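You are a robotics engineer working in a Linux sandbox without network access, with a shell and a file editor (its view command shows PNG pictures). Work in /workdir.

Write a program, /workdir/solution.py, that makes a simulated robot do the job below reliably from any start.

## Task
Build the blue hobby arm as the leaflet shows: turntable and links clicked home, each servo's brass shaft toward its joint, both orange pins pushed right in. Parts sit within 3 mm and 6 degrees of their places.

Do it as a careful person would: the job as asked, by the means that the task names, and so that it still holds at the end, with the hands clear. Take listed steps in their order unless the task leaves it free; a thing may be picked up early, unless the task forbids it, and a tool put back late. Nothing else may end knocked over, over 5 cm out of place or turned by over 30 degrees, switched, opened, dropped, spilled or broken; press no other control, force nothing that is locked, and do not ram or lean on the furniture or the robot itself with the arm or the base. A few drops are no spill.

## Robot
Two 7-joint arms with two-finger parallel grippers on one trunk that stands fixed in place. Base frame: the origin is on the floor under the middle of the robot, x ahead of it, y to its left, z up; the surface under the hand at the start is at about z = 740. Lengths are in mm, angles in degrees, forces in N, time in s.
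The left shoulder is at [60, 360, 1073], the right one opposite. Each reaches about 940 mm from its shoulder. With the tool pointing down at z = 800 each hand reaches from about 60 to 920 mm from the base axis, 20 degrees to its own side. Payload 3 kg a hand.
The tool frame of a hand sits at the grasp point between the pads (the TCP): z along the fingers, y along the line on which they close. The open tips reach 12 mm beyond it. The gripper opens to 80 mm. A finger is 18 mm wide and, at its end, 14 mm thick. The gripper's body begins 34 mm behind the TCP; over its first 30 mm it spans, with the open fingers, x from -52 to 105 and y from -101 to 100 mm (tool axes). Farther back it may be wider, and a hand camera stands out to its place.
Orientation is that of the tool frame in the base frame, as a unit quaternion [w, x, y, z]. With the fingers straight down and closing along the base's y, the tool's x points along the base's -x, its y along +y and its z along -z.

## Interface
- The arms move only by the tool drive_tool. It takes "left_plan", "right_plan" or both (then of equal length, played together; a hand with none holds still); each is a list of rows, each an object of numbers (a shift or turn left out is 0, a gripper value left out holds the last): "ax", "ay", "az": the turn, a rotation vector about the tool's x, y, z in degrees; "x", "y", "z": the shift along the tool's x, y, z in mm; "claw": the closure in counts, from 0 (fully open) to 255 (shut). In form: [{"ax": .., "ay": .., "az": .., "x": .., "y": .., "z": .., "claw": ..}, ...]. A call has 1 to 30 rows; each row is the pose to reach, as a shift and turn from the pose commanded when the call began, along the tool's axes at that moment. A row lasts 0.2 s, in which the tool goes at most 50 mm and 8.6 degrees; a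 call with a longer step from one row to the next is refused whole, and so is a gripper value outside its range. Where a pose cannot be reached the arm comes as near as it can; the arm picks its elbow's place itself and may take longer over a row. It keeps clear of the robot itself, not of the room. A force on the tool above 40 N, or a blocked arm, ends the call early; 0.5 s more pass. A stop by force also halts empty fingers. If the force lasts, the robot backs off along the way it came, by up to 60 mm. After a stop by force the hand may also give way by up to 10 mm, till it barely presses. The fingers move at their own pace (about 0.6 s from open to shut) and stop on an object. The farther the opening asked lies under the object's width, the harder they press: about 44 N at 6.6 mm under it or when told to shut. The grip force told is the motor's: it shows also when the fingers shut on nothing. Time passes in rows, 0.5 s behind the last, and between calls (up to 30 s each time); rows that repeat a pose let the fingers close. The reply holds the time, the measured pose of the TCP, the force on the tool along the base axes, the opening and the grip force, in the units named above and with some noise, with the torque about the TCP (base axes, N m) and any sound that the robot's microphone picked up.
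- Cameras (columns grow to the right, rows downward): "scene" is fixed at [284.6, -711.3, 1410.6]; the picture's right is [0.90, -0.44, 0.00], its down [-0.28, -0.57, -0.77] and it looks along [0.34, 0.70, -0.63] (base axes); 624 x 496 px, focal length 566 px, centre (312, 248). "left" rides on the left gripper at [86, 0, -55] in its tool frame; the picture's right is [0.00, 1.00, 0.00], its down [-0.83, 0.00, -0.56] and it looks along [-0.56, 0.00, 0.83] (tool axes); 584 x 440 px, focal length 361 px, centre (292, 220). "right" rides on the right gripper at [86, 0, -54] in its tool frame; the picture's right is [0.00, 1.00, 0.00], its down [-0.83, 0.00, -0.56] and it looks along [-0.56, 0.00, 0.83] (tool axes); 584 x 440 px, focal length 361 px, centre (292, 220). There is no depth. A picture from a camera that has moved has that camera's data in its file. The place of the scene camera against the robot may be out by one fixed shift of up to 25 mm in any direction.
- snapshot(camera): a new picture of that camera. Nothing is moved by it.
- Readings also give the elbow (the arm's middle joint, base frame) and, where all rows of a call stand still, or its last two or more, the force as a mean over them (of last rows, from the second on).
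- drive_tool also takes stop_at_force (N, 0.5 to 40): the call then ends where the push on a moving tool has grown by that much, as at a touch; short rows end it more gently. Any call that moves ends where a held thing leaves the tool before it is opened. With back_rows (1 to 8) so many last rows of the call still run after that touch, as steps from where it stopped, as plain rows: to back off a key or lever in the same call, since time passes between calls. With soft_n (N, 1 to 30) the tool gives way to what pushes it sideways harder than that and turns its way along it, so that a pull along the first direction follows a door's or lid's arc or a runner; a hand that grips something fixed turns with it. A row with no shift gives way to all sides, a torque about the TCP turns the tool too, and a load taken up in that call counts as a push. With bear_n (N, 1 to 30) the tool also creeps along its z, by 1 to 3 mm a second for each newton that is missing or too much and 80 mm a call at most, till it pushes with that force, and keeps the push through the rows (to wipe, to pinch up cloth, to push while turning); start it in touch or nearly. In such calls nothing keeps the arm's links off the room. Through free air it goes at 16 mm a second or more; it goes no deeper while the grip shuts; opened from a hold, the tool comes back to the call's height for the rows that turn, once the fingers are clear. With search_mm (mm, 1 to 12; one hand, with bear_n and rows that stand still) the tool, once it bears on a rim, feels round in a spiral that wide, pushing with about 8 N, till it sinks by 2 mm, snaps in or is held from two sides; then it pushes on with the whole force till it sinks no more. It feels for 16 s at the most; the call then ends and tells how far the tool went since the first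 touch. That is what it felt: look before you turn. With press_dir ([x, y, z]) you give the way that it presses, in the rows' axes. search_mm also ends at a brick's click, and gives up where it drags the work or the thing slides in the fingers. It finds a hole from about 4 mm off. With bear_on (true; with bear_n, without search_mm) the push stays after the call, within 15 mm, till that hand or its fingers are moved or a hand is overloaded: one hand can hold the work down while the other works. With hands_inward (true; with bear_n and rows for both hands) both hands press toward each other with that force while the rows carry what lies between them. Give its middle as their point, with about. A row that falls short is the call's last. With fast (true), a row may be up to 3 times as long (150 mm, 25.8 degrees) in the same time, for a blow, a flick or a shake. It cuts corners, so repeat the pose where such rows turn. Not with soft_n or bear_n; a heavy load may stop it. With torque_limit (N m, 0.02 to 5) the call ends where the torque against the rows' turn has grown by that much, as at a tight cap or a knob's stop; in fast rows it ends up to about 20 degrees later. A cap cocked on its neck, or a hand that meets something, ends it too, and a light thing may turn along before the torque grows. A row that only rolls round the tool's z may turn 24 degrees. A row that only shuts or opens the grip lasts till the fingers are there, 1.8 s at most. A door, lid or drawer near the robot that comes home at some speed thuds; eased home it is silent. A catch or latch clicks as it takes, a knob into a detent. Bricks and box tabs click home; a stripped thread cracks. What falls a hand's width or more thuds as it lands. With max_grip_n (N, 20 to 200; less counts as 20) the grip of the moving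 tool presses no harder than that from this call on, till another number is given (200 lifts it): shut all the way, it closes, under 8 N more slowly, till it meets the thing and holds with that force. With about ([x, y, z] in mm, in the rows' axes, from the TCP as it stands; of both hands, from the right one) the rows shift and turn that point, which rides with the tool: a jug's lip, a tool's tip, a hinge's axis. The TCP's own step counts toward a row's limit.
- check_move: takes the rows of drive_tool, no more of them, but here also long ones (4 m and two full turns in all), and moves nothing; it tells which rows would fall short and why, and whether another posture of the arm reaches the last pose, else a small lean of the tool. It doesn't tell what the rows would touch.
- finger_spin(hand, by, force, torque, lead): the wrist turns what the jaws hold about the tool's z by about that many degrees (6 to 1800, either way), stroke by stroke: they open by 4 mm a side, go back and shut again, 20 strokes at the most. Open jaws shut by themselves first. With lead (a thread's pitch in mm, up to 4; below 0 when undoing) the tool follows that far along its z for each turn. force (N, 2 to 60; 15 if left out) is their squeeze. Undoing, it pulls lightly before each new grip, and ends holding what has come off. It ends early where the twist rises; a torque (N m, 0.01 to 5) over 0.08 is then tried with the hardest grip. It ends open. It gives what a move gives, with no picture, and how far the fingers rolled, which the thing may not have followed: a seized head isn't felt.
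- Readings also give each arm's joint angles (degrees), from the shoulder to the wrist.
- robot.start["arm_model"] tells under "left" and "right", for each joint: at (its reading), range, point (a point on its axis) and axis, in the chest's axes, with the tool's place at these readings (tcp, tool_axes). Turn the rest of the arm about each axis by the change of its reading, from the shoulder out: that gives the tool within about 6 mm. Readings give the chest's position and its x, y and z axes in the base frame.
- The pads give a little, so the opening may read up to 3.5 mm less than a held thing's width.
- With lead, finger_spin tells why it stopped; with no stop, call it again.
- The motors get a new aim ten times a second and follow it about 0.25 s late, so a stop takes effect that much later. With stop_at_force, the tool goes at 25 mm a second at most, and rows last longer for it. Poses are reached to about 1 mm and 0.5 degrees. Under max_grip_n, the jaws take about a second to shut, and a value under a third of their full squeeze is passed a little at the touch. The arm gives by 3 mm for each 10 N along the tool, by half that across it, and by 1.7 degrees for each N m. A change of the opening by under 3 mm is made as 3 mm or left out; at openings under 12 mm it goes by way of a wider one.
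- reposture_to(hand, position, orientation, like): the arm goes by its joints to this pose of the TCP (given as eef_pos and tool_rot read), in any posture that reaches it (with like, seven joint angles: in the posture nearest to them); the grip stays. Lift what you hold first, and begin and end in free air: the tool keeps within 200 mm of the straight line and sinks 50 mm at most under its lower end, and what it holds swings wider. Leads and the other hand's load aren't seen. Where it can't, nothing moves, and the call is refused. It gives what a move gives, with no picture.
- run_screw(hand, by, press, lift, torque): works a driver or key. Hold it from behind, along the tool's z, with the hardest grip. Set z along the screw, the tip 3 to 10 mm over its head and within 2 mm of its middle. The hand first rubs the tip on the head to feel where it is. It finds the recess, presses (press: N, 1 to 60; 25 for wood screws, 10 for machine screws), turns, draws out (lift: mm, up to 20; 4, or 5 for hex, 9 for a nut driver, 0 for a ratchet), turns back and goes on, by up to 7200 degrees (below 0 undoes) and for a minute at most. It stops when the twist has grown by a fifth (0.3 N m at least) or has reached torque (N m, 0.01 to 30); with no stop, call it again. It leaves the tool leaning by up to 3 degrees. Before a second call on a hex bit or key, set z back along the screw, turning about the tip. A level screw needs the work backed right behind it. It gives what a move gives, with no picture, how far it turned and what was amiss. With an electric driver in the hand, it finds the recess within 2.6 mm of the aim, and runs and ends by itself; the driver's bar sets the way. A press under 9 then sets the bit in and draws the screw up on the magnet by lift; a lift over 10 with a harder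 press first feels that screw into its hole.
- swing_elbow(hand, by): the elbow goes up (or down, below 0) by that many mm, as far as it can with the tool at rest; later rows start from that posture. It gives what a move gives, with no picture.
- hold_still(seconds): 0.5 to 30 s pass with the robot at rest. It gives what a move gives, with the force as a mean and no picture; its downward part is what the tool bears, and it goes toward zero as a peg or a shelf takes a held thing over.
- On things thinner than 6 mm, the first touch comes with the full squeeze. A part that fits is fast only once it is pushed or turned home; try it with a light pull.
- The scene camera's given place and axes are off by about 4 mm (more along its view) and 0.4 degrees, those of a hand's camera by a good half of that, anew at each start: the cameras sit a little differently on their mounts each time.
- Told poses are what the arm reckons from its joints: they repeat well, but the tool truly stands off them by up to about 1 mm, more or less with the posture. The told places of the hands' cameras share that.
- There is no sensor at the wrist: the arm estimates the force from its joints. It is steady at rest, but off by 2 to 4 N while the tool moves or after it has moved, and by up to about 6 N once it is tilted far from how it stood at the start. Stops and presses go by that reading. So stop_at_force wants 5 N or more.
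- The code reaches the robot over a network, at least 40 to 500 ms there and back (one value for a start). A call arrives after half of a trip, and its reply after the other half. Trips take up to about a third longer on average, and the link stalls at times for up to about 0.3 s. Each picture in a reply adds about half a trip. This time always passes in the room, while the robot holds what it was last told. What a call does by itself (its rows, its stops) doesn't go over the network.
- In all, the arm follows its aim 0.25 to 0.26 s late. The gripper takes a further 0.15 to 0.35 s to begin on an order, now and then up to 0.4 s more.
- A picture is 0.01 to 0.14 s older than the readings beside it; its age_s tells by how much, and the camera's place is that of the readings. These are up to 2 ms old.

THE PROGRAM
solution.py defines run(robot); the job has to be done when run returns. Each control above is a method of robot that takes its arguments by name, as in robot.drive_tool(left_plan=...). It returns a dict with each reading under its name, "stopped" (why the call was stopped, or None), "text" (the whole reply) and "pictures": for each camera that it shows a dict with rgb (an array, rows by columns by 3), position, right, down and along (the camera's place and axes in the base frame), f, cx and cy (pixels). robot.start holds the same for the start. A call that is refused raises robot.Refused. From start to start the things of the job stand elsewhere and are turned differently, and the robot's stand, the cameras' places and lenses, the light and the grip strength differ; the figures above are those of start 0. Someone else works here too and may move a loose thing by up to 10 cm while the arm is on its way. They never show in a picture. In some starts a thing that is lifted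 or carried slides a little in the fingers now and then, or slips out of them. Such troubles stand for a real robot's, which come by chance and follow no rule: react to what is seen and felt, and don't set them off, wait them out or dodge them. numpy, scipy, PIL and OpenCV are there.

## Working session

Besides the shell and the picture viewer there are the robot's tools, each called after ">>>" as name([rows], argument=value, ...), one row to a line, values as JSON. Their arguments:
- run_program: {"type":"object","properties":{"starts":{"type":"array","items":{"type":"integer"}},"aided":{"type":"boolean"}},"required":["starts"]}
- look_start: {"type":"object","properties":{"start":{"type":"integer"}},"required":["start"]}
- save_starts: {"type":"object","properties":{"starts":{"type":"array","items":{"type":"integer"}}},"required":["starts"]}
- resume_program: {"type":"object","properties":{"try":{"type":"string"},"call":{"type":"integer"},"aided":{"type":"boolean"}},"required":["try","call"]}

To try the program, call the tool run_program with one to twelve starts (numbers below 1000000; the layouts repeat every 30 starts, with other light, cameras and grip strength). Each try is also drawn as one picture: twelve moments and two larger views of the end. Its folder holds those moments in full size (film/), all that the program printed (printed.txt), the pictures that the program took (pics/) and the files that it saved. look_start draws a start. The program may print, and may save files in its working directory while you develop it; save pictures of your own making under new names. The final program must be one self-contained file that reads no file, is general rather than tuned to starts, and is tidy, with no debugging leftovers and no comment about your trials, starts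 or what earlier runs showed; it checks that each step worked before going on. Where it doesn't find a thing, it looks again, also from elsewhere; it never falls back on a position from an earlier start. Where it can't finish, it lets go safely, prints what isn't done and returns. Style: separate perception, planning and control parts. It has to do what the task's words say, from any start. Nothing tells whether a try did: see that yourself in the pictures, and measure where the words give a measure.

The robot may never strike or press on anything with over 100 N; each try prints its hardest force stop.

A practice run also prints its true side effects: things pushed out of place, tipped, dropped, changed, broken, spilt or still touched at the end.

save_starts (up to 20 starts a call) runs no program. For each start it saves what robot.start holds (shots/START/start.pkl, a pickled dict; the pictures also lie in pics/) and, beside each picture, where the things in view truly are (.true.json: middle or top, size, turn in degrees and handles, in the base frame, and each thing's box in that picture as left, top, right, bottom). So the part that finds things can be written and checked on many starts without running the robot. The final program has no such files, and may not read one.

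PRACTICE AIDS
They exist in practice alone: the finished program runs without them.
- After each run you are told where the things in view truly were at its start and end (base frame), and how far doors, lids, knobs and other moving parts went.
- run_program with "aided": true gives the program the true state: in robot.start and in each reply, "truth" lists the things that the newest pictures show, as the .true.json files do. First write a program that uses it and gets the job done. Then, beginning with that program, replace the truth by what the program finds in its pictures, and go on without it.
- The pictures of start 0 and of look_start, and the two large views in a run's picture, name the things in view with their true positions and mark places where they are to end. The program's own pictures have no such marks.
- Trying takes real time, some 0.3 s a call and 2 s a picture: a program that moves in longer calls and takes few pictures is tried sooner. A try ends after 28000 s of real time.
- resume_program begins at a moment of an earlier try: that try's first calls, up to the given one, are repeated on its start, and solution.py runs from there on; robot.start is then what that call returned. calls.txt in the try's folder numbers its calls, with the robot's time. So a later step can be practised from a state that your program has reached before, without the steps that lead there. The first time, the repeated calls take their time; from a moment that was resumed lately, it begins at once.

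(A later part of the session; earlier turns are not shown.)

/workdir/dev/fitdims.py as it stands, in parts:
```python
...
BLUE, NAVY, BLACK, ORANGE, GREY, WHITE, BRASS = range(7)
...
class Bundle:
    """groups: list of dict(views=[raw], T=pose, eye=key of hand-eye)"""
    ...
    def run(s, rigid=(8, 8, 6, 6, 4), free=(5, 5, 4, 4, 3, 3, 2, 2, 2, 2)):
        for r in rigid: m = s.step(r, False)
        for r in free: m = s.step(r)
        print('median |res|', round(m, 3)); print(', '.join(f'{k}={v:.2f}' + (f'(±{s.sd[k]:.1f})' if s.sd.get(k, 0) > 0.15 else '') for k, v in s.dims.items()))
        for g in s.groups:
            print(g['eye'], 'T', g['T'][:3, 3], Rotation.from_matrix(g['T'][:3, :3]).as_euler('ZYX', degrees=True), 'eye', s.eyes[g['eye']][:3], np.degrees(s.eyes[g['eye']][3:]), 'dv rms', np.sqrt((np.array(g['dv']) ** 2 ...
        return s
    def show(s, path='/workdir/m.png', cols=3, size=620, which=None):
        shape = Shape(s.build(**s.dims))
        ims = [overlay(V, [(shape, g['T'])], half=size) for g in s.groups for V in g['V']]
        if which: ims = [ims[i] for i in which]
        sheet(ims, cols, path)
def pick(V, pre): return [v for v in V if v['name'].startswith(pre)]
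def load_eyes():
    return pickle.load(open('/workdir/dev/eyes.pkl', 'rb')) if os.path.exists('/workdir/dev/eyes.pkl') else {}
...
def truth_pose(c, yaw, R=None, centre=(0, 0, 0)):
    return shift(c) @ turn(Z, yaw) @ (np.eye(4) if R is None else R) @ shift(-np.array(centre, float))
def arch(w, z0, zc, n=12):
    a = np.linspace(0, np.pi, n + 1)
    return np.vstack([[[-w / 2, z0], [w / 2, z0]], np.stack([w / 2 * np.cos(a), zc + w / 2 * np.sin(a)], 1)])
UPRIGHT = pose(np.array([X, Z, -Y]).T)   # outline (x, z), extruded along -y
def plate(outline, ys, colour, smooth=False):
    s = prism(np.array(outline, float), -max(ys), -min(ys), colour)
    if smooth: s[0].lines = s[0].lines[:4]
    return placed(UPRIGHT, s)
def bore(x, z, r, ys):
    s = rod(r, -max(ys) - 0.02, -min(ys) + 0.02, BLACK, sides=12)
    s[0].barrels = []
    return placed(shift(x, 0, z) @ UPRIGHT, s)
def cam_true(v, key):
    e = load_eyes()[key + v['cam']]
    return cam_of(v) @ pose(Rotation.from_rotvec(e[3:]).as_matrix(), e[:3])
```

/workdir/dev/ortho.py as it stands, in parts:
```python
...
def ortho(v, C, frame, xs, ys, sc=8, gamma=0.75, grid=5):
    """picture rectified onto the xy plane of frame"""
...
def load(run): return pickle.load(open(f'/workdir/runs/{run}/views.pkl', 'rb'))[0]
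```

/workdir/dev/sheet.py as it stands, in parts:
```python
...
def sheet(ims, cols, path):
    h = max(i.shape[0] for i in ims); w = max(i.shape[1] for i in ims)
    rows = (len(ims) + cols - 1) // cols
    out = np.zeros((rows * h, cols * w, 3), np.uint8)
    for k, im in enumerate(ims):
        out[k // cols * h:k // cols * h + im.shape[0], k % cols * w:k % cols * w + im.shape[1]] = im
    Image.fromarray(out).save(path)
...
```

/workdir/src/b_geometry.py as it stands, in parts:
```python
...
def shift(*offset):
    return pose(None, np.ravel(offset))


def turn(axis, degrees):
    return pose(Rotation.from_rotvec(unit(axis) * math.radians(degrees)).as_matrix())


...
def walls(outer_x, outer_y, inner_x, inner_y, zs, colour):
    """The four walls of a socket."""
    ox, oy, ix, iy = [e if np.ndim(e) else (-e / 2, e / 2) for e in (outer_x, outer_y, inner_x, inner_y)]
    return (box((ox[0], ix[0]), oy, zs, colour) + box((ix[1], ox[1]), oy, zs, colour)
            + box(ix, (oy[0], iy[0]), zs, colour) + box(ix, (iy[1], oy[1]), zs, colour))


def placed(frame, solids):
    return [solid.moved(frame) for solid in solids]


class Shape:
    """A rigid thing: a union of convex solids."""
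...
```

View /workdir/m.png

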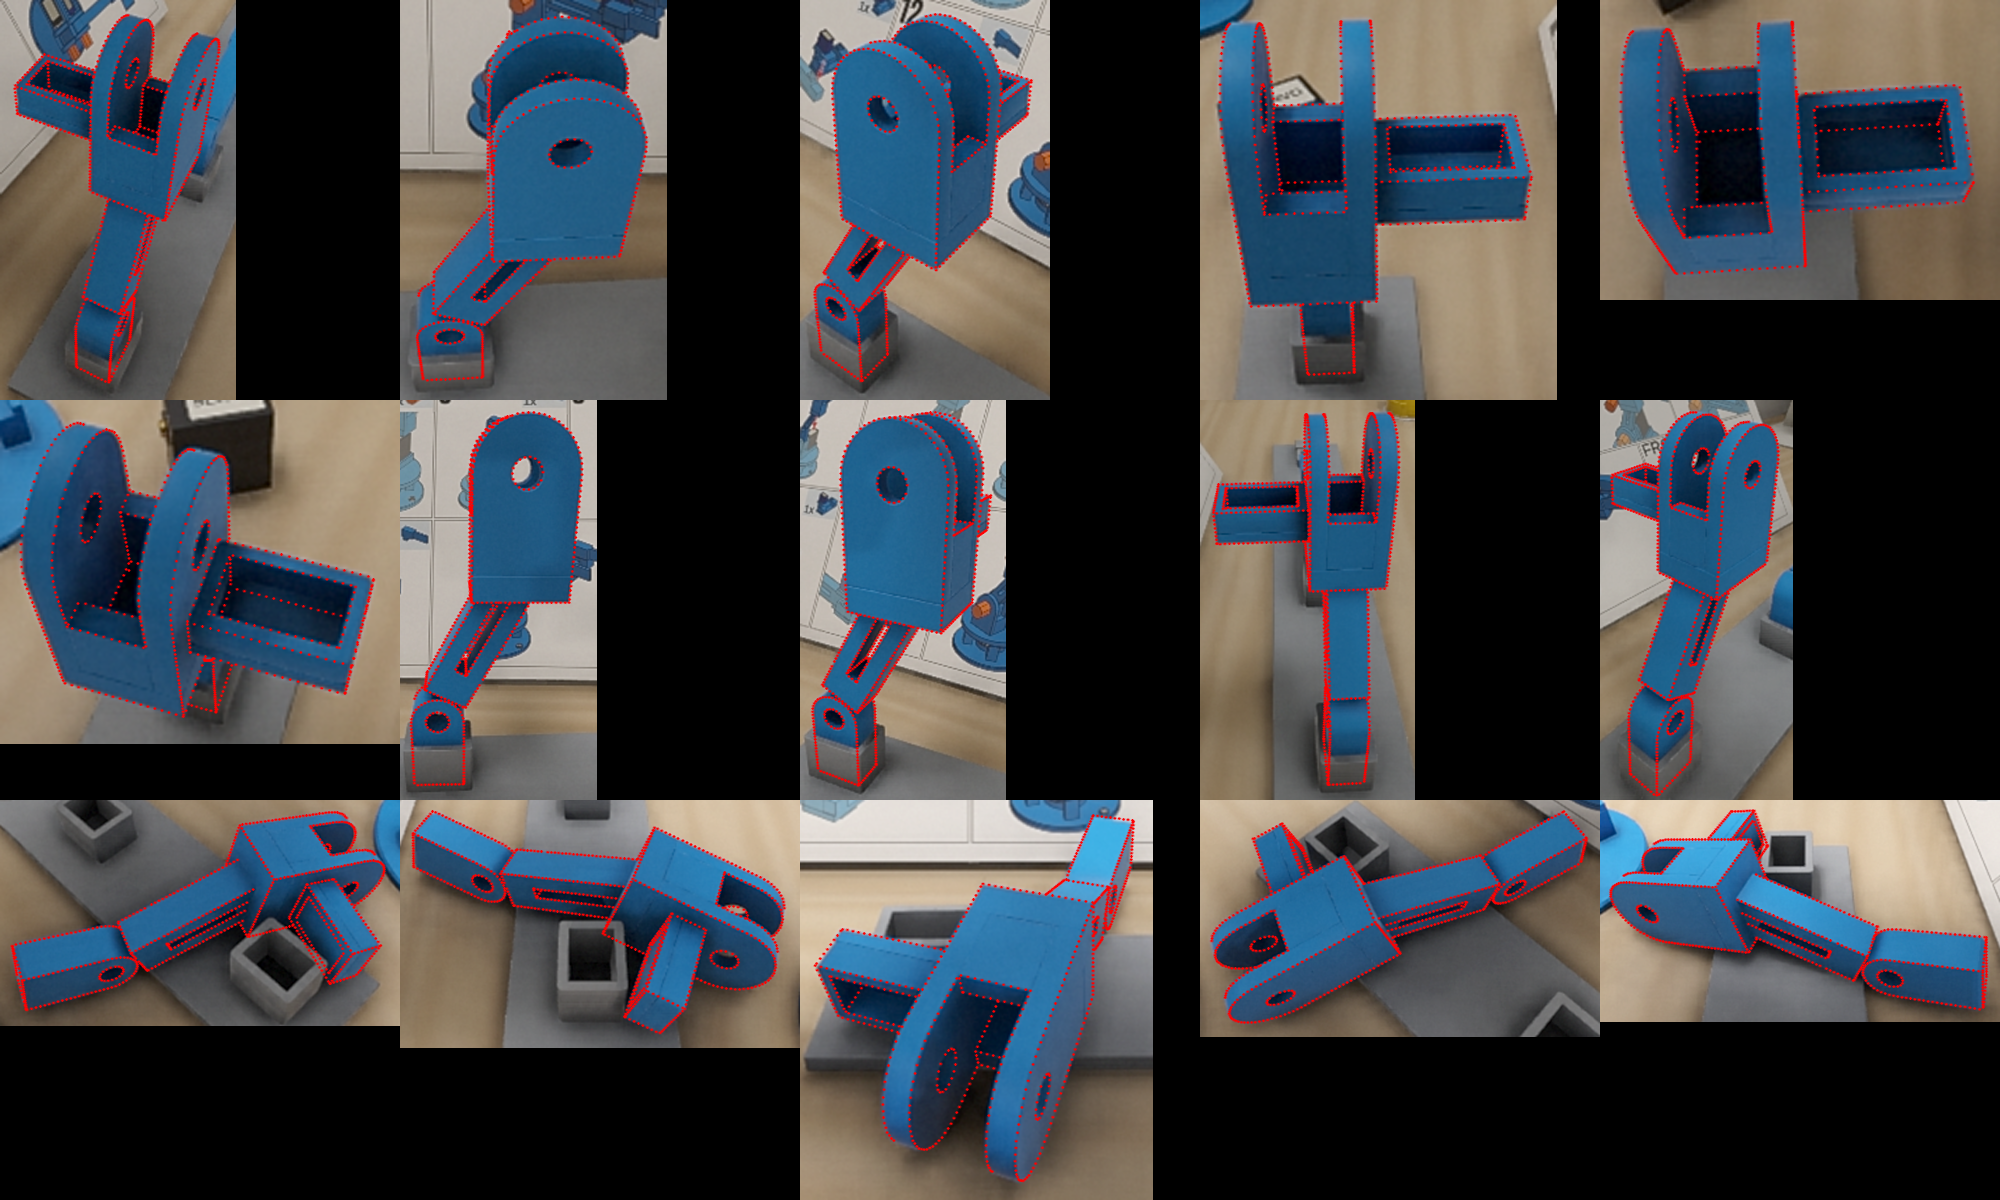

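```bash
cd /workdir && cat > dev/t4.py <<'E'
from fitdims import *
V = load('007_start27')
T = truth_pose([661, -198, 748], 85, turn(X, -90), centre=(47.5, 0, 19.5))
print(T)
ims = [ortho(V[13], cam_true(V[13], '27'), shift(661, -198, 755.5) @ turn(Z, 85), (-65, 65), (-30, 30), sc=7)]
V = load('007_start25')
T = truth_pose([749, -182, 764], -87, centre=(47.5, 0, 19.5))
ims += [ortho(V[9], cam_true(V[9], '25'), T @ shift(0, -7, 0) @ UPRIGHT, (-20, 110), (-10, 50), sc=7)]
ims += [ortho(V[14], cam_true(V[14], '25'), T @ shift(0, 0, 37), (-20, 110), (-30, 30), sc=7)]
ims += [ortho(V[10], cam_true(V[10], '25'), T @ shift(0, 0, 37), (-20, 110), (-30, 30), sc=7)]
sheet(ims, 2, '/workdir/m.png')
E
python3 dev/t4.py; python3 dev/sheet.py runs/006_start25 palm,finger 110 6 m2.png
```

```text
[[   0.09   -0.     -1.    676.29]
 [   1.      0.      0.09 -247.02]
 [   0.     -1.      0.    748.  ]
 [   0.      0.      0.      1.  ]]
```

View /workdir/m.png

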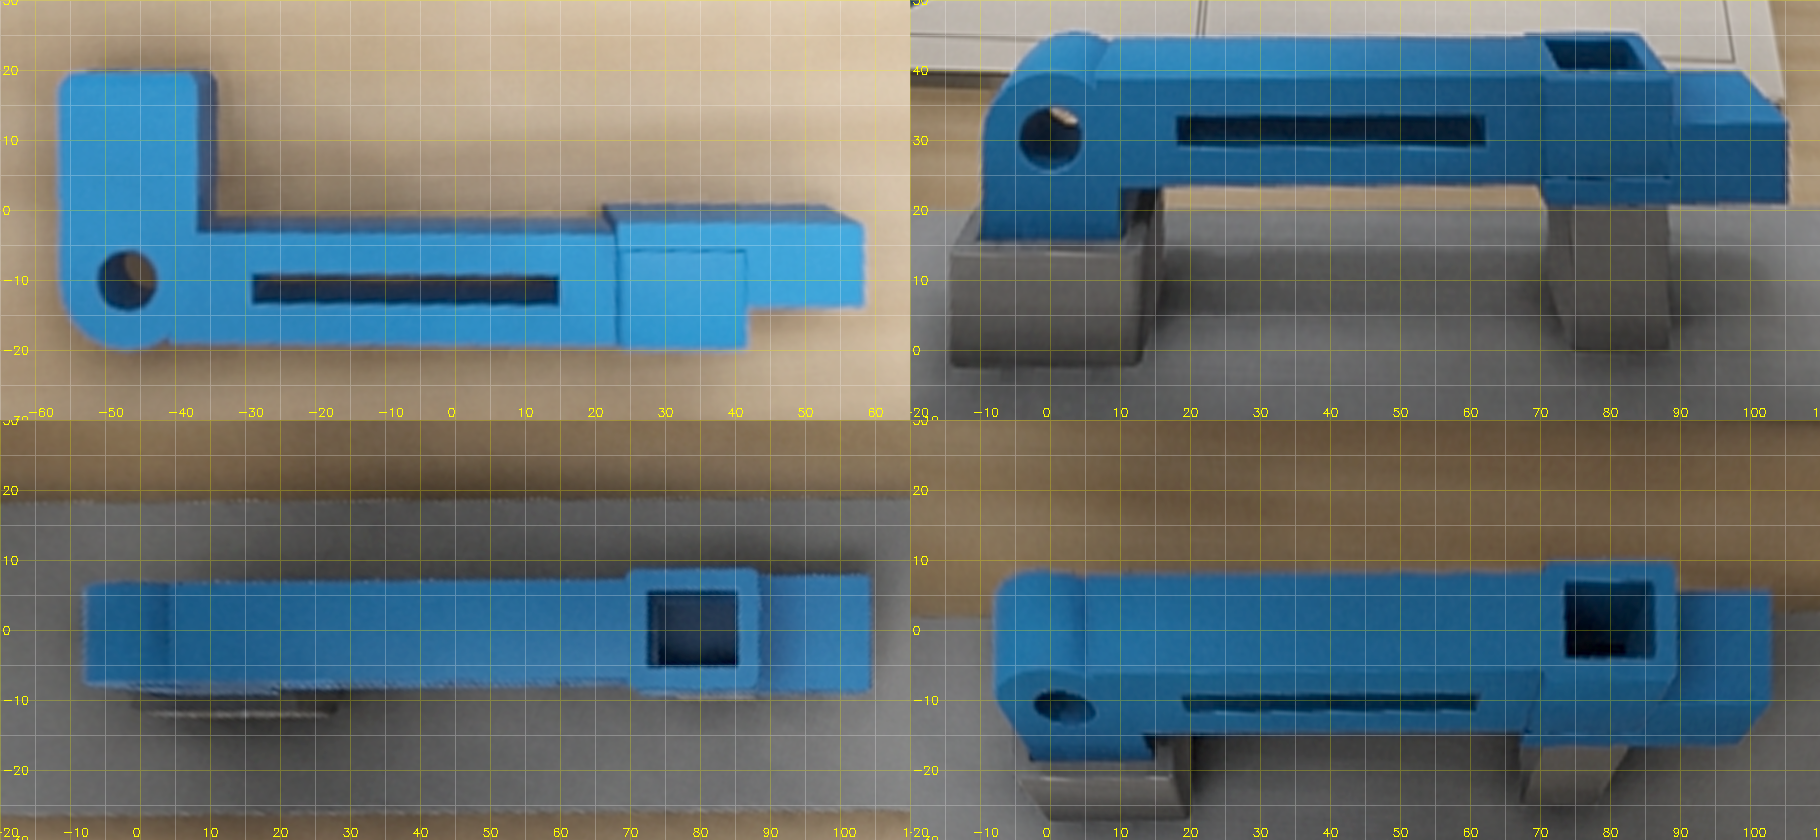

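View /workdir/m2.png

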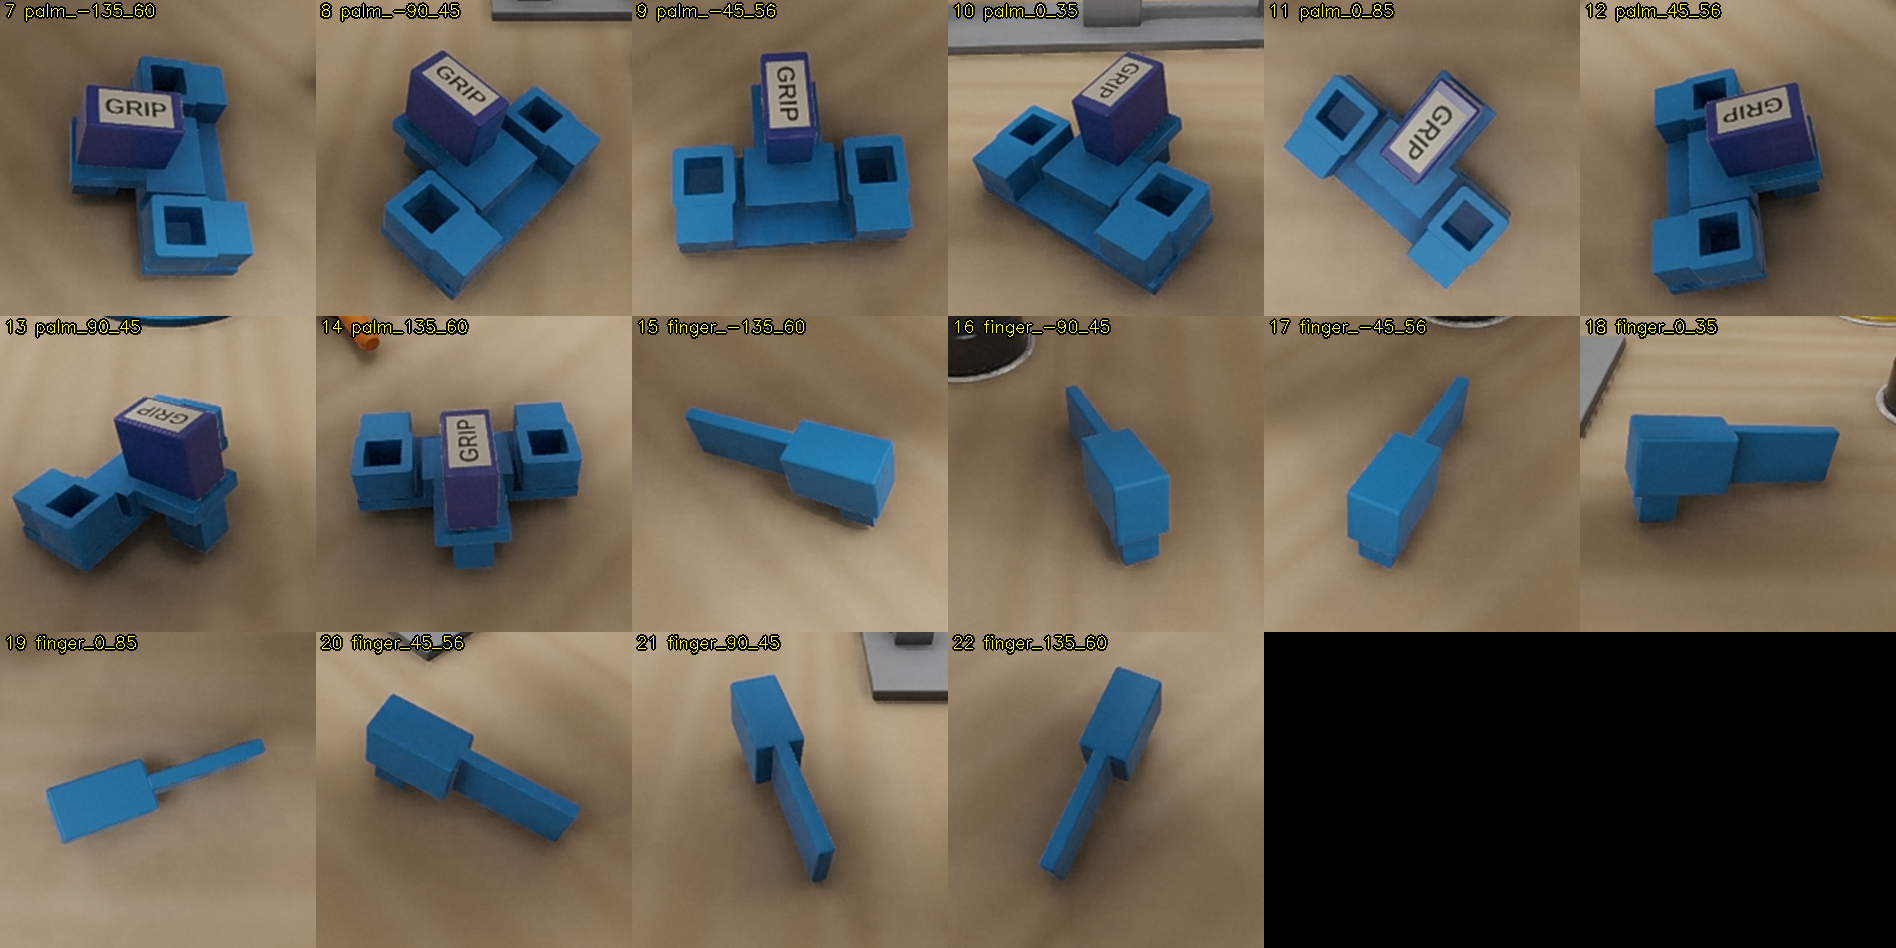

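```bash
cd /workdir && cat > dev/f_fore.py <<'E'
from fitdims import *
def fore(tw, tt, zt, rt, b0, b1, bt, s0, s1, sz0, sz1, kx, kw, kt, iw, it, k0, k1, k2, n1, nz, nt):
    s = plate(arch(tw, 0, zt), (-tt / 2, tt / 2), BLUE, True) + bore(0, zt, rt, (-tt / 2, tt / 2))
    e = kx - kw / 2
    s += box((5, s0), bt, (b0, b1), BLUE) + box((s1, e), bt, (b0, b1), BLUE) + box((s0, s1), bt, (b0, sz0), BLUE) + box((s0, s1), bt, (sz1, b1), BLUE)
    s += placed(shift(kx, 0, 0), box(kw, kt, (k0, k1), BLUE) + walls(kw, kt, iw, it, (k1, k2), BLUE) + box((kw / 2, n1), nt, (k0, nz), BLUE))
    return s
d = dict(tw=20, tt=14, zt=30, rt=4.4, b0=22.6, b1=38.6, bt=14, s0=18, s1=62, sz0=28.5, sz1=33, kx=79.3, kw=18.6, kt=16.8, iw=13, it=11, k0=21, k1=25, k2=39, n1=26, nz=33, nt=16.8)
if __name__ == '__main__':
    eyes = load_eyes()
    V = load('007_start25')
    st = Shape(box(27, 21, (-5, 15), GREY))
    T = truth_pose([749, -182, 764], -87, centre=(47.5, 0, 19.5))
    G = [dict(views=pick(V, 'fore'), T=T, eye='25right', others=[(st, T)])]
    G += [dict(views=pick(load('007_start27'), 'lyfore'), T=truth_pose([661, -198, 748], 85, turn(X, 90), centre=(47.5, 0, 19.5)), eye='27right')]
    G += [dict(views=pick(load('007_start29'), 'lyfore'), T=truth_pose([734, -148, 753], 153, turn(X, -90), centre=(47.5, 0, 19.5)), eye='29right')]
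    B = Bundle(fore, d, G, eyes, eye_free=False, dim_sigma=3)
    if len(sys.argv) > 1: B.run(rigid=(15, 15, 12, 12, 8, 8, 6, 6, 4))
    B.show(cols=4, size=480, which=[0,1,3,5,6,7,9,13,15,16,18,20])
E
python3 dev/f_fore.py 1
cat > dev/t4.py <<'E'
from fitdims import *
V = load('006_start25')
T = truth_pose([614, -132, 756], 140, turn(Y, 15))
ims = [ortho(V[11], cam_true(V[11], '25'), T @ shift(0, 0, z), (-30, 30), (-35, 35), sc=8) for z in (-2, 18)]
ims += [ortho(V[i], cam_true(V[i], '25'), T @ shift(0, y, 0) @ UPRIGHT, (-30, 30), (-25, 25), sc=8) for i, y in ((7, -30), (13, 7))]
ims += [ortho(V[i], cam_true(V[i], '25'), T @ shift(x, 0, 0) @ turn(Z, 90) @ UPRIGHT, (-35, 35), (-25, 25), sc=7) for i, x in ((9, 22), (14, -22))]
T = truth_pose([493, -335, 749], -70, turn(Y, 12))
ims += [ortho(V[18], cam_true(V[18], '25'), T @ shift(0, -6.5, 0) @ UPRIGHT, (-30, 30), (-20, 20), sc=8)]
ims += [ortho(V[19], cam_true(V[19], '25'), T @ shift(0, 0, 13), (-30, 30), (-20, 20), sc=8)]
sheet(ims, 4, '/workdir/m2.png')
E
python3 dev/t4.py
```

```text
median |res| 0.194
tw=19.84, tt=13.78, zt=29.33, rt=4.41, b0=22.47, b1=38.21, bt=13.76, s0=17.80, s1=61.99, sz0=28.14, sz1=32.65, kx=79.24, kw=18.26, kt=16.56, iw=12.92, it=10.87, k0=20.44, k1=22.90(±0.3), k2=38.29, n1=25.43, nz=32.20, nt=16.56
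25right T [ 745.96 -134.57  745.85] [-86.6    0.03   0.31] eye [-0.97 -1.1  -1.9 ] [ 0.05  0.09 -0.07] dv rms [0.08 0.09 0.12 0.03 0.02 0.05]
27right T [ 637.86 -243.18  747.77] [84.89 -0.94 89.82] eye [-0.84  1.37  0.26] [ 0.04 -0.13  0.05] dv rms [0.12 0.1  0.18 0.02 0.02 0.03]
29right T [ 785.51 -152.42  751.7 ] [151.58  -1.4  -87.15] eye [2.63 0.21 6.71] [0.05 0.06 0.09] dv rms [0.27 0.26 0.18 0.06 0.06 0.04]
```

View /workdir/m.png

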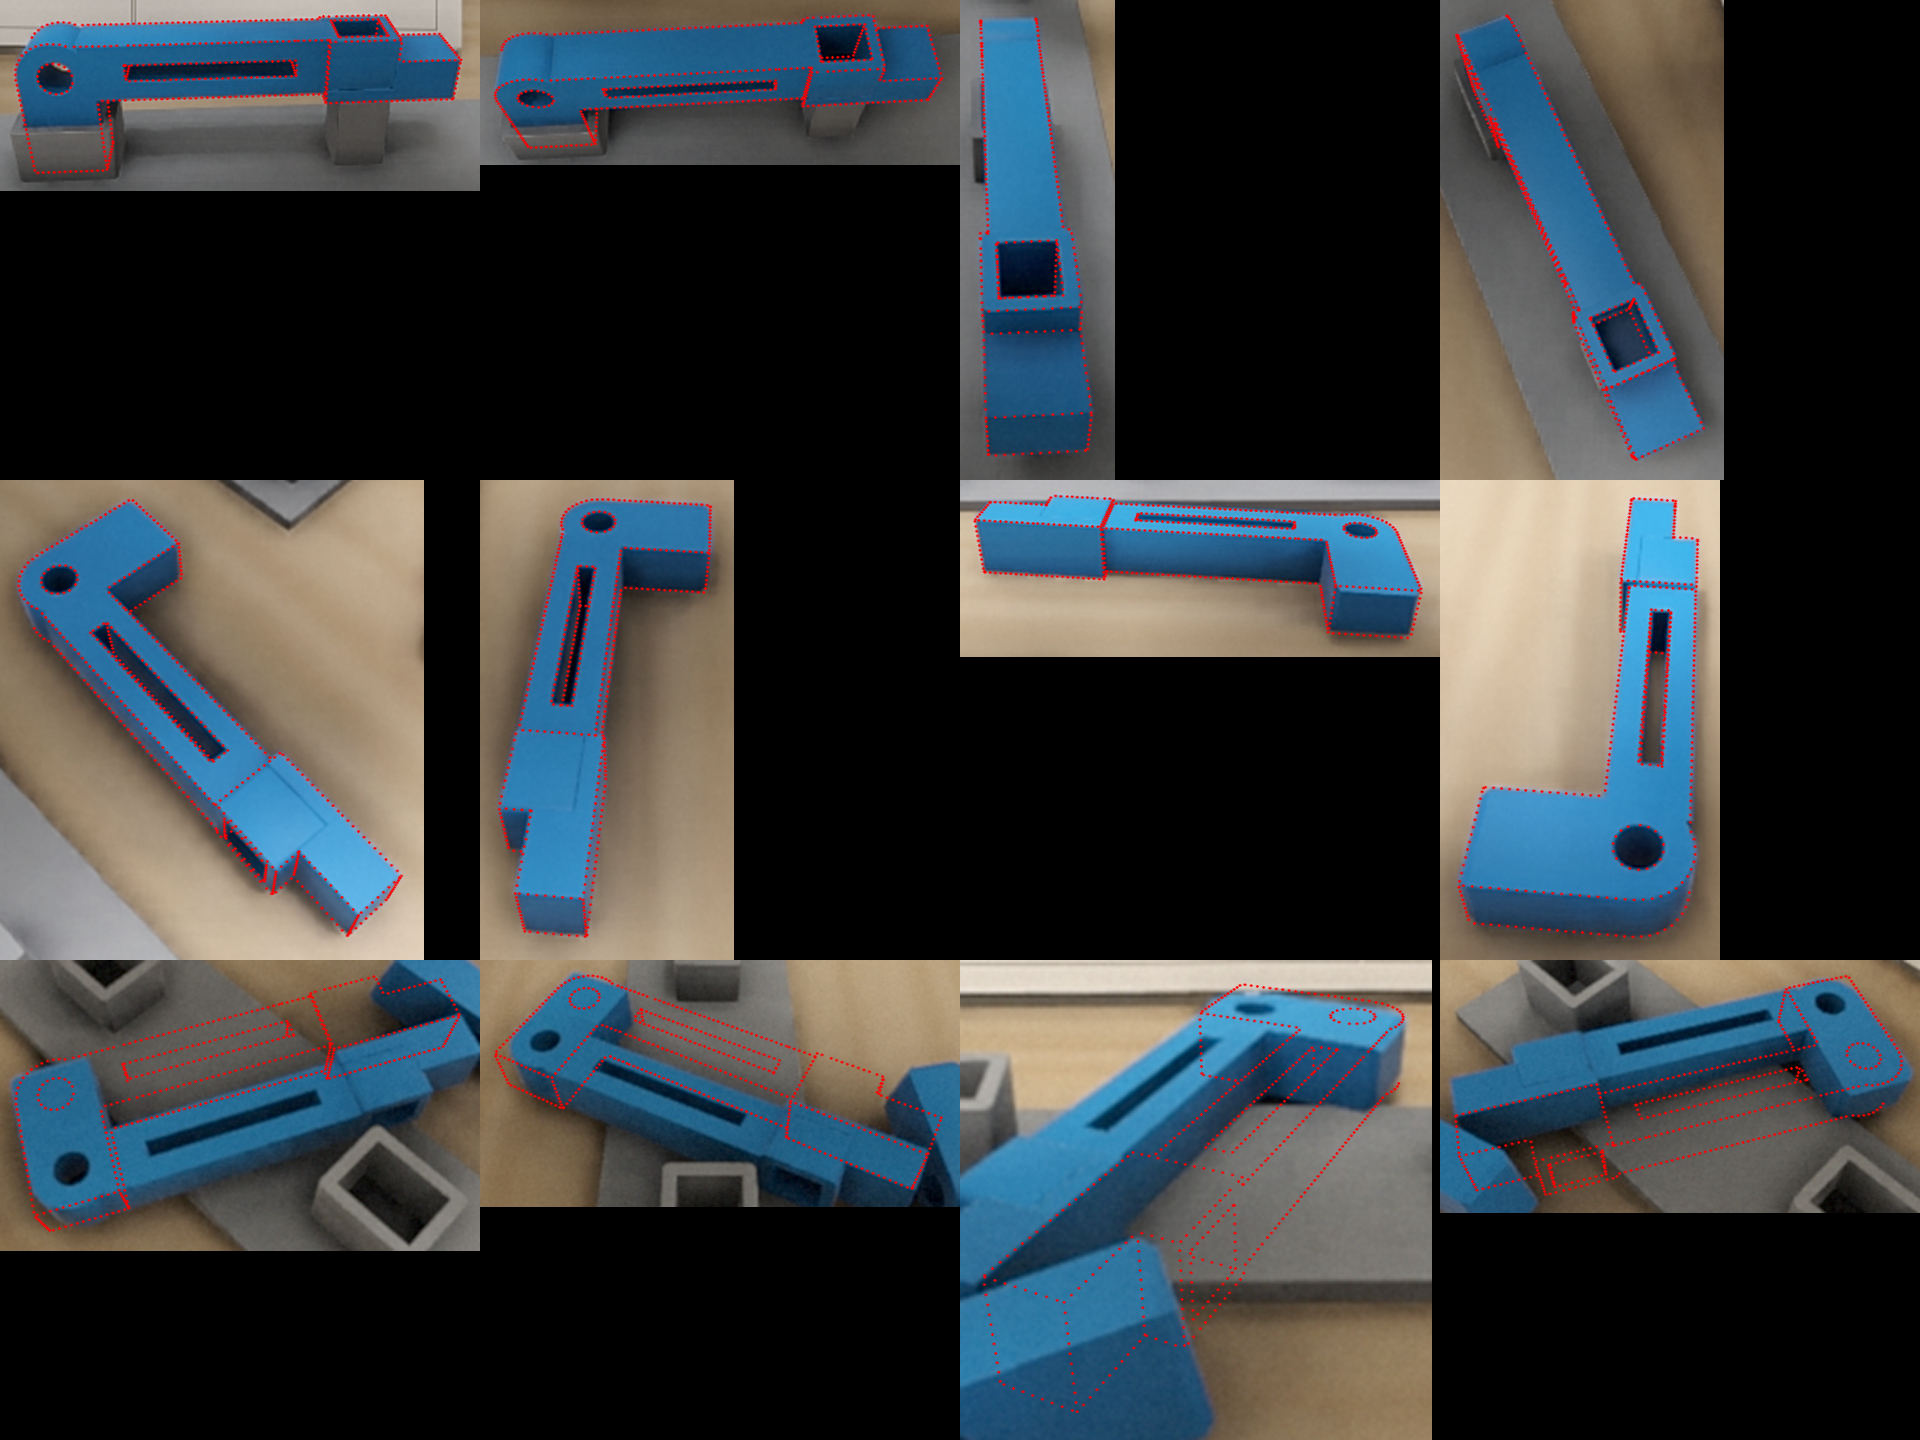

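View /workdir/m2.png

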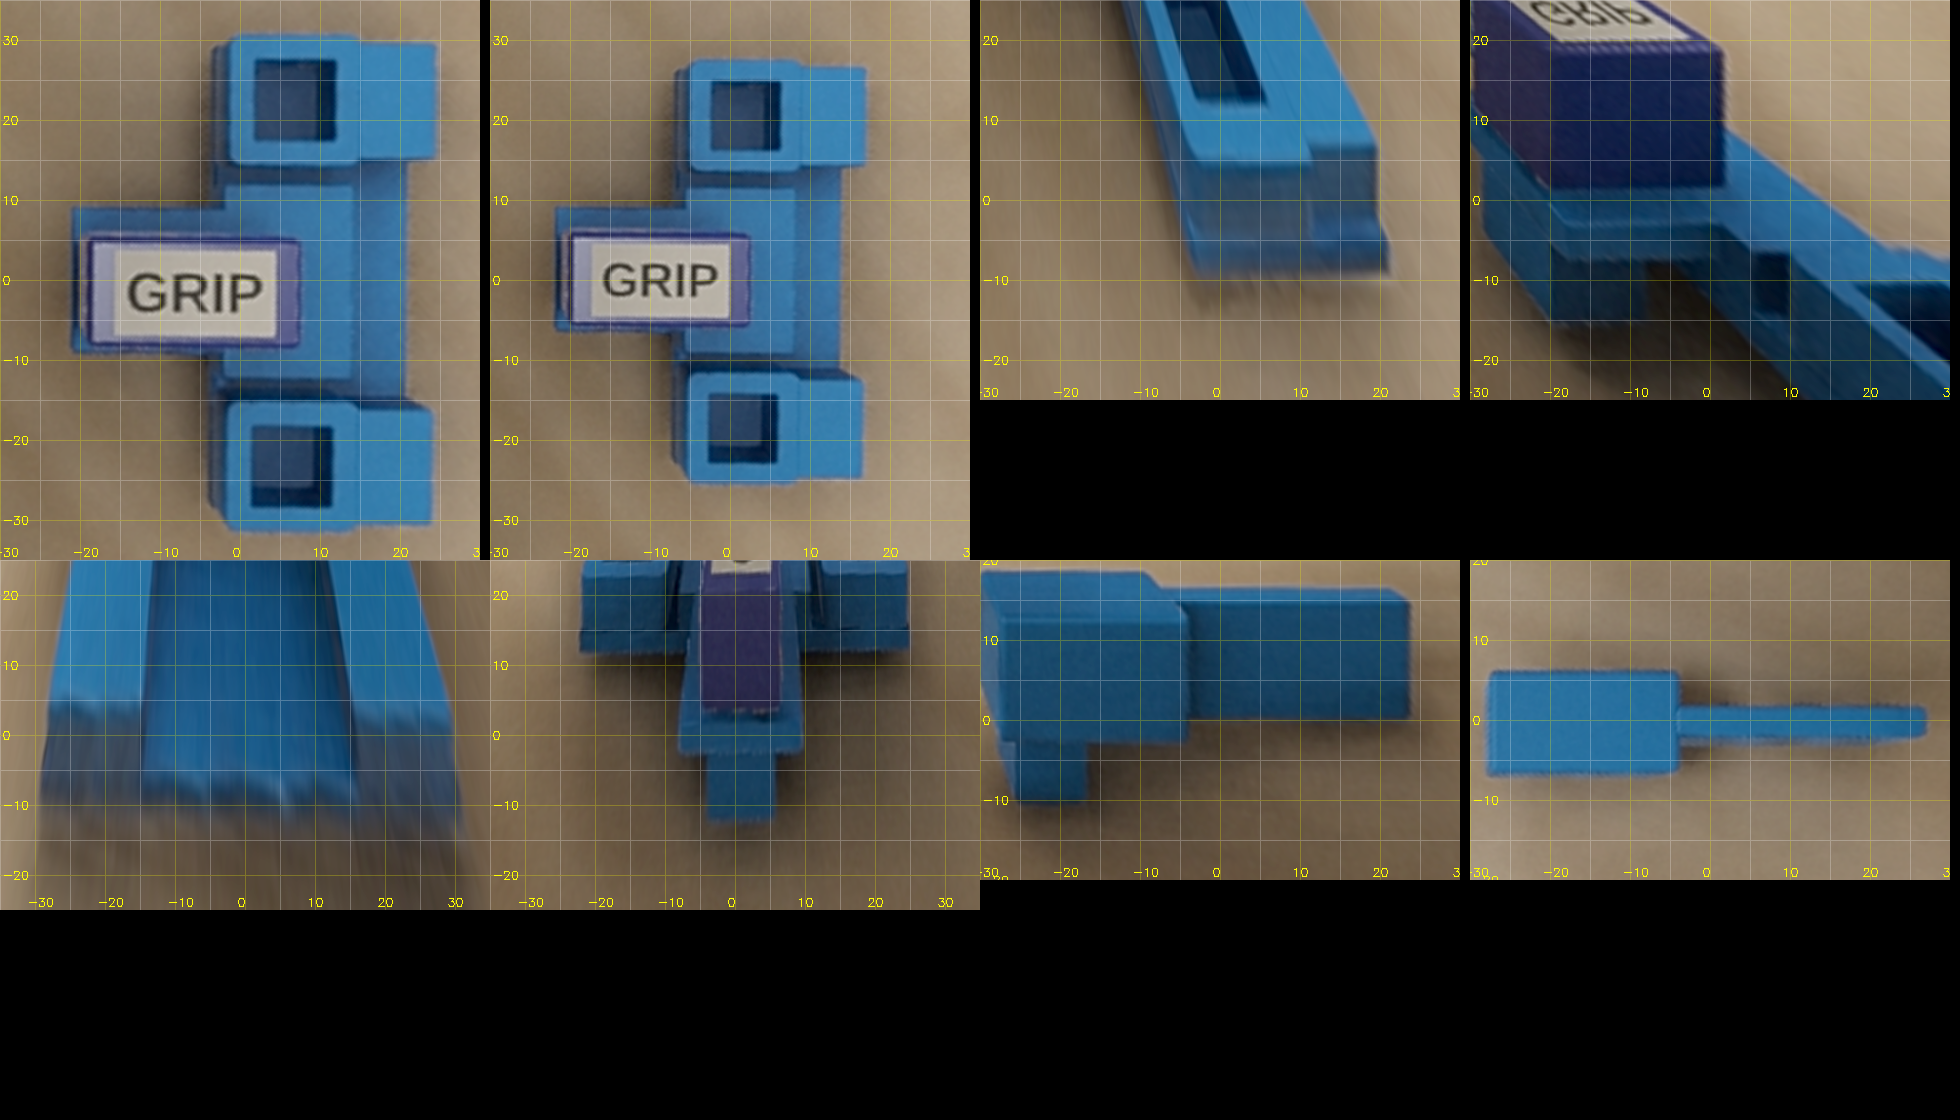

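```bash
cd /workdir && sed -i 's/153, turn(X, -90)/153, turn(X, 90)/' dev/f_fore.py && python3 dev/f_fore.py 1
cat > dev/f_palm.py <<'E'
from fitdims import *
def palm(gw, gt, z0, z1, x0, pw, b0, b1, bw, v0, v1, vw, vz, c0, c1, cw, cz0, cz1, kx, ky, kw, iw, kz, n1, nw, nz):
    s = box(gw, gt, (0, z0), BLUE) + box((x0, b0), pw, (z0, z1), BLUE) + box((b0, b1), bw, (cz1, z1), BLUE) + box((v0, v1), vw, (z1, vz), NAVY)
    s += box((c0, c1), cw, (cz0, cz1), BLUE)
    for sg in (1, -1):
        s += placed(shift(kx, sg * ky, 0), walls(kw, kw, iw, iw, (cz1, kz), BLUE) + box((kw / 2, n1), nw, (cz1, nz), BLUE))
    return s
d = dict(gw=12, gt=10, z0=13.5, z1=18, x0=-8, pw=16, b0=11, b1=27, bw=24, v0=-6, v1=16.5, vw=12, vz=37, c0=11, c1=35.5, cw=58, cz0=9, cz1=13, kx=19, ky=22, kw=15.6, iw=9.9, kz=22, n1=17, nw=14, nz=22.5)
def finger(gw, gt, z0, z1, x0, x1, w, x2, bw, bz0, bz1):
    return box(gw, gt, (0, z0), BLUE) + box((x0, x1), w, (z0, z1), BLUE) + box((x1, x2), bw, (bz0, bz1), BLUE)
df = dict(gw=9, gt=9, z0=10, z1=26, x0=-6.5, x1=17.5, w=13, x2=48, bw=4, bz0=10, bz1=26)
if __name__ == '__main__':
    eyes = load_eyes()
    V = load('006_start25')
    G = [dict(views=pick(V, 'palm'), T=truth_pose([614, -132, 756], 140, turn(Y, 15), centre=(14, 0, 18.5)), eye='25right')]
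    B = Bundle(palm, d, G, eyes, eye_free=False, dim_sigma=3)
    if len(sys.argv) > 1: B.run(rigid=(6, 6, 4))
    B.show(cols=4, size=470)
    G = [dict(views=pick(V, 'finger'), T=truth_pose([493, -335, 749], -70, turn(Y, 12), centre=(21, 0, 13)), eye='25right')]
    B = Bundle(finger, df, G, eyes, eye_free=False, dim_sigma=3)
    if len(sys.argv) > 1: B.run(rigid=(6, 6, 4))
    B.show('/workdir/m2.png', cols=4, size=400)
E
python3 dev/f_palm.py 1
```

```text
median |res| 0.149
tw=19.88, tt=13.74, zt=29.32, rt=4.40, b0=22.49, b1=38.24, bt=13.75, s0=17.87, s1=62.00, sz0=28.13, sz1=32.64, kx=79.27, kw=18.35, kt=16.53, iw=12.92, it=10.88, k0=20.51, k1=22.90(±0.3), k2=38.32, n1=25.45, nz=32.27, nt=16.56
25right T [ 745.97 -134.52  745.81] [-86.61   0.04   0.3 ] eye [-0.97 -1.1  -1.9 ] [ 0.05  0.09 -0.07] dv rms [0.08 0.09 0.13 0.03 0.02 0.05]
27right T [ 637.87 -243.22  747.75] [84.92 -0.94 89.84] eye [-0.84  1.37  0.26] [ 0.04 -0.13  0.05] dv rms [0.12 0.1  0.17 0.02 0.02 0.03]
29right T [ 767.57 -186.26  752.65] [153.04  -1.68  90.95] eye [2.63 0.21 6.71] [0.05 0.06 0.09] dv rms [0.1  0.08 0.18 0.02 0.03 0.02]
median |res| 0.217
gw=12.06(±0.2), gt=10.04, z0=12.94(±0.2), z1=17.32(±0.2), x0=-7.91, pw=17.88, b0=10.72(±0.2), b1=26.47, bw=23.52, v0=-6.84, v1=15.78, vw=11.27, vz=34.73(±0.2), c0=10.62, c1=35.45, cw=59.74, cz0=6.54(±0.2), cz1=10.18(±0.2), kx=18.55, ky=22.00, kw=15.37, iw=9.93, kz=20.23(±0.2), n1=16.88, nw=13.70, nz=20.20(±0.2)
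25right T [ 626.61 -143.41  743.17] [139.54  14.62   0.04] eye [-0.97 -1.1  -1.9 ] [ 0.05  0.09 -0.07] dv rms [0.16 0.15 0.17 0.02 0.02 0.02]
median |res| 0.215
gw=9.06(±0.2), gt=9.01, z0=8.60(±0.2), z1=23.78(±0.2), x0=-6.70, x1=16.74, w=12.56, x2=47.71, bw=3.64, bz0=8.48(±0.2), bz1=23.77(±0.2)
25right T [ 484.97 -313.88  742.61] [-70.05  11.9    0.25] eye [-0.97 -1.1  -1.9 ] [ 0.05  0.09 -0.07] dv rms [0.1  0.13 0.09 0.01 0.02 0.02]
```

View /workdir/m.png

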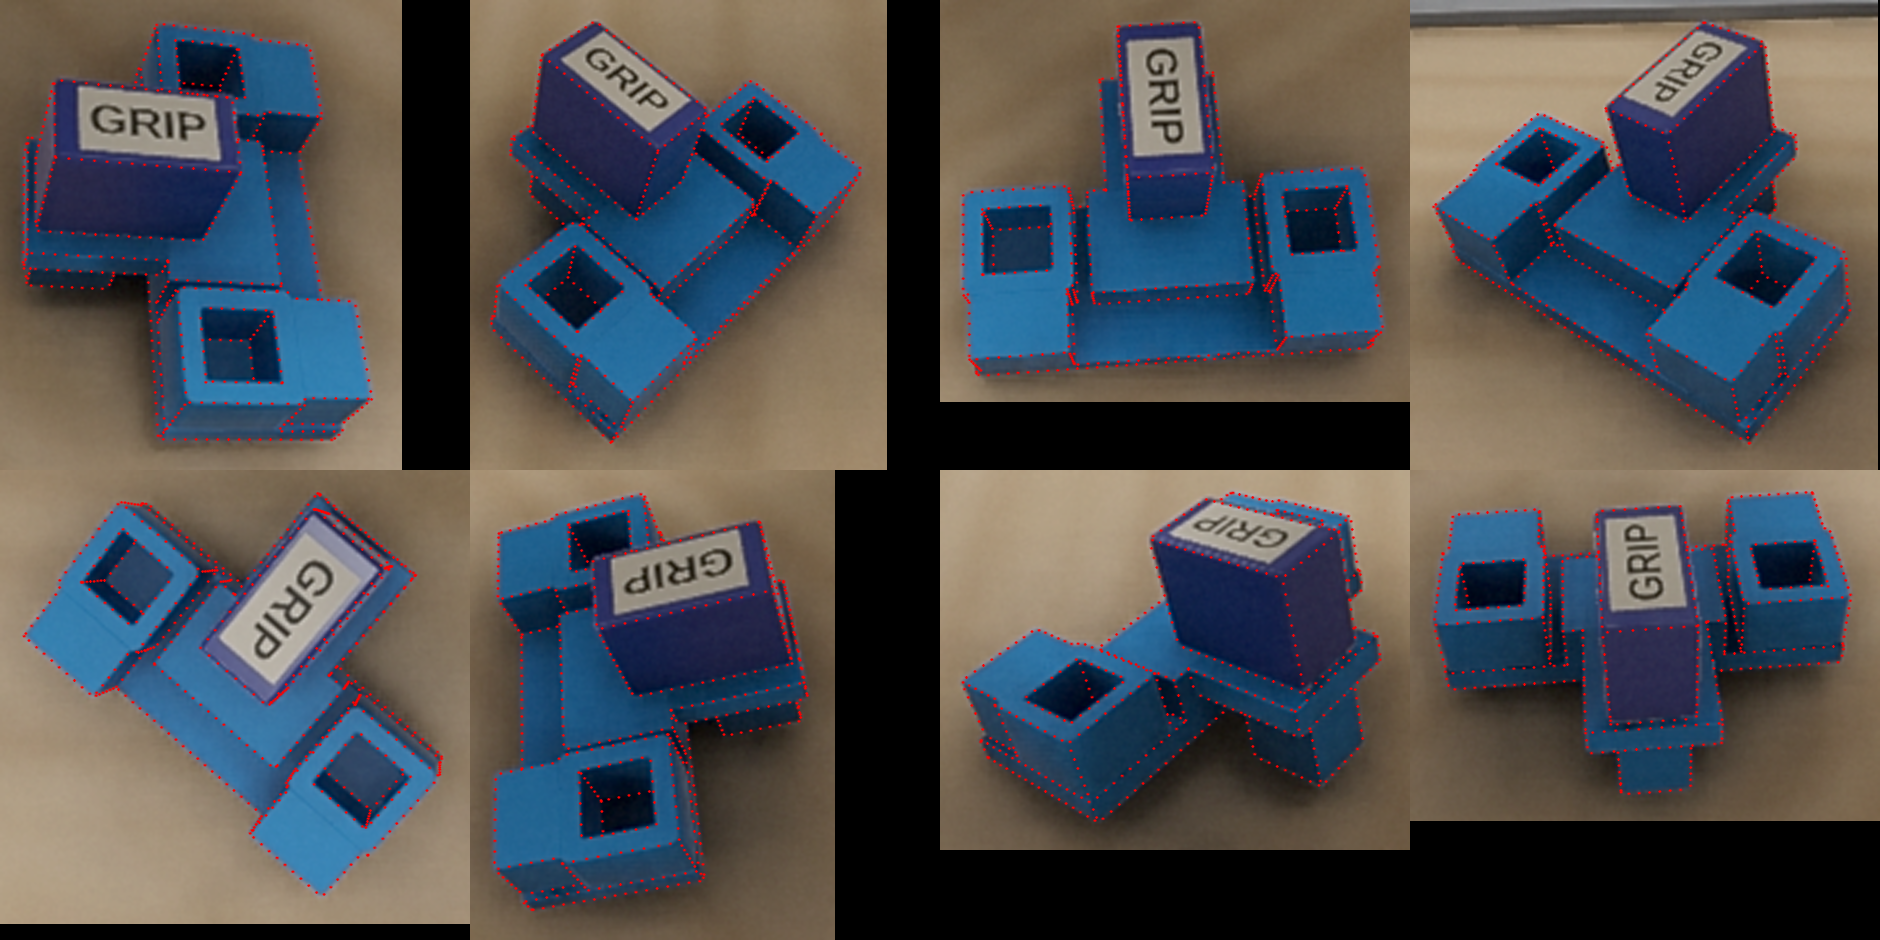

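View /workdir/m2.png

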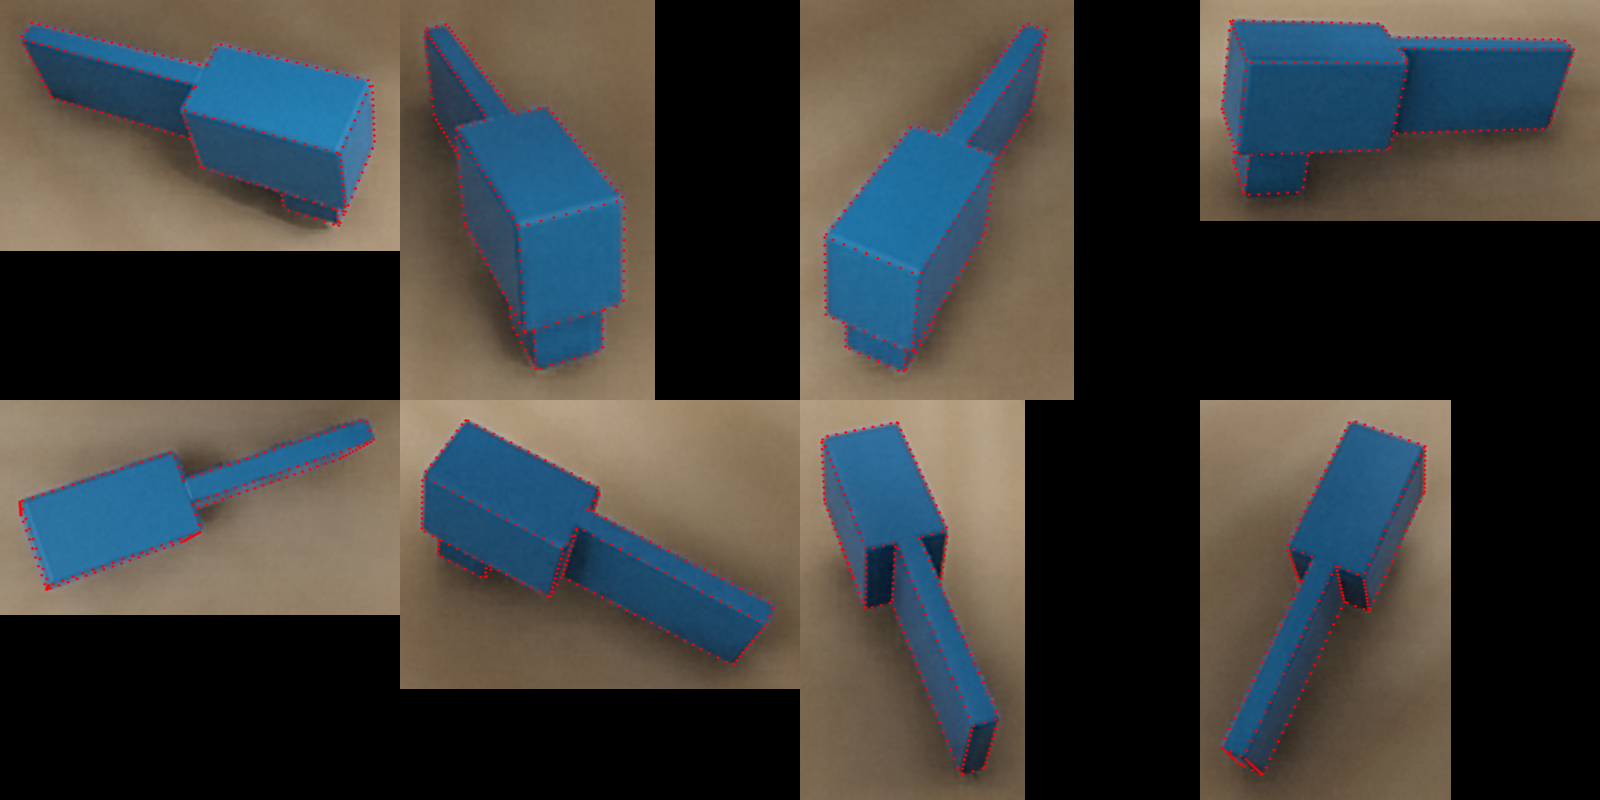

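```bash
cd /workdir && python3 dev/sheet.py runs/006_start25 pin,motor,ring,small 90 8 m.png; python3 dev/sheet.py runs/007_start29 lylarge 90 8 m2.png
```

```text
(no output)
```

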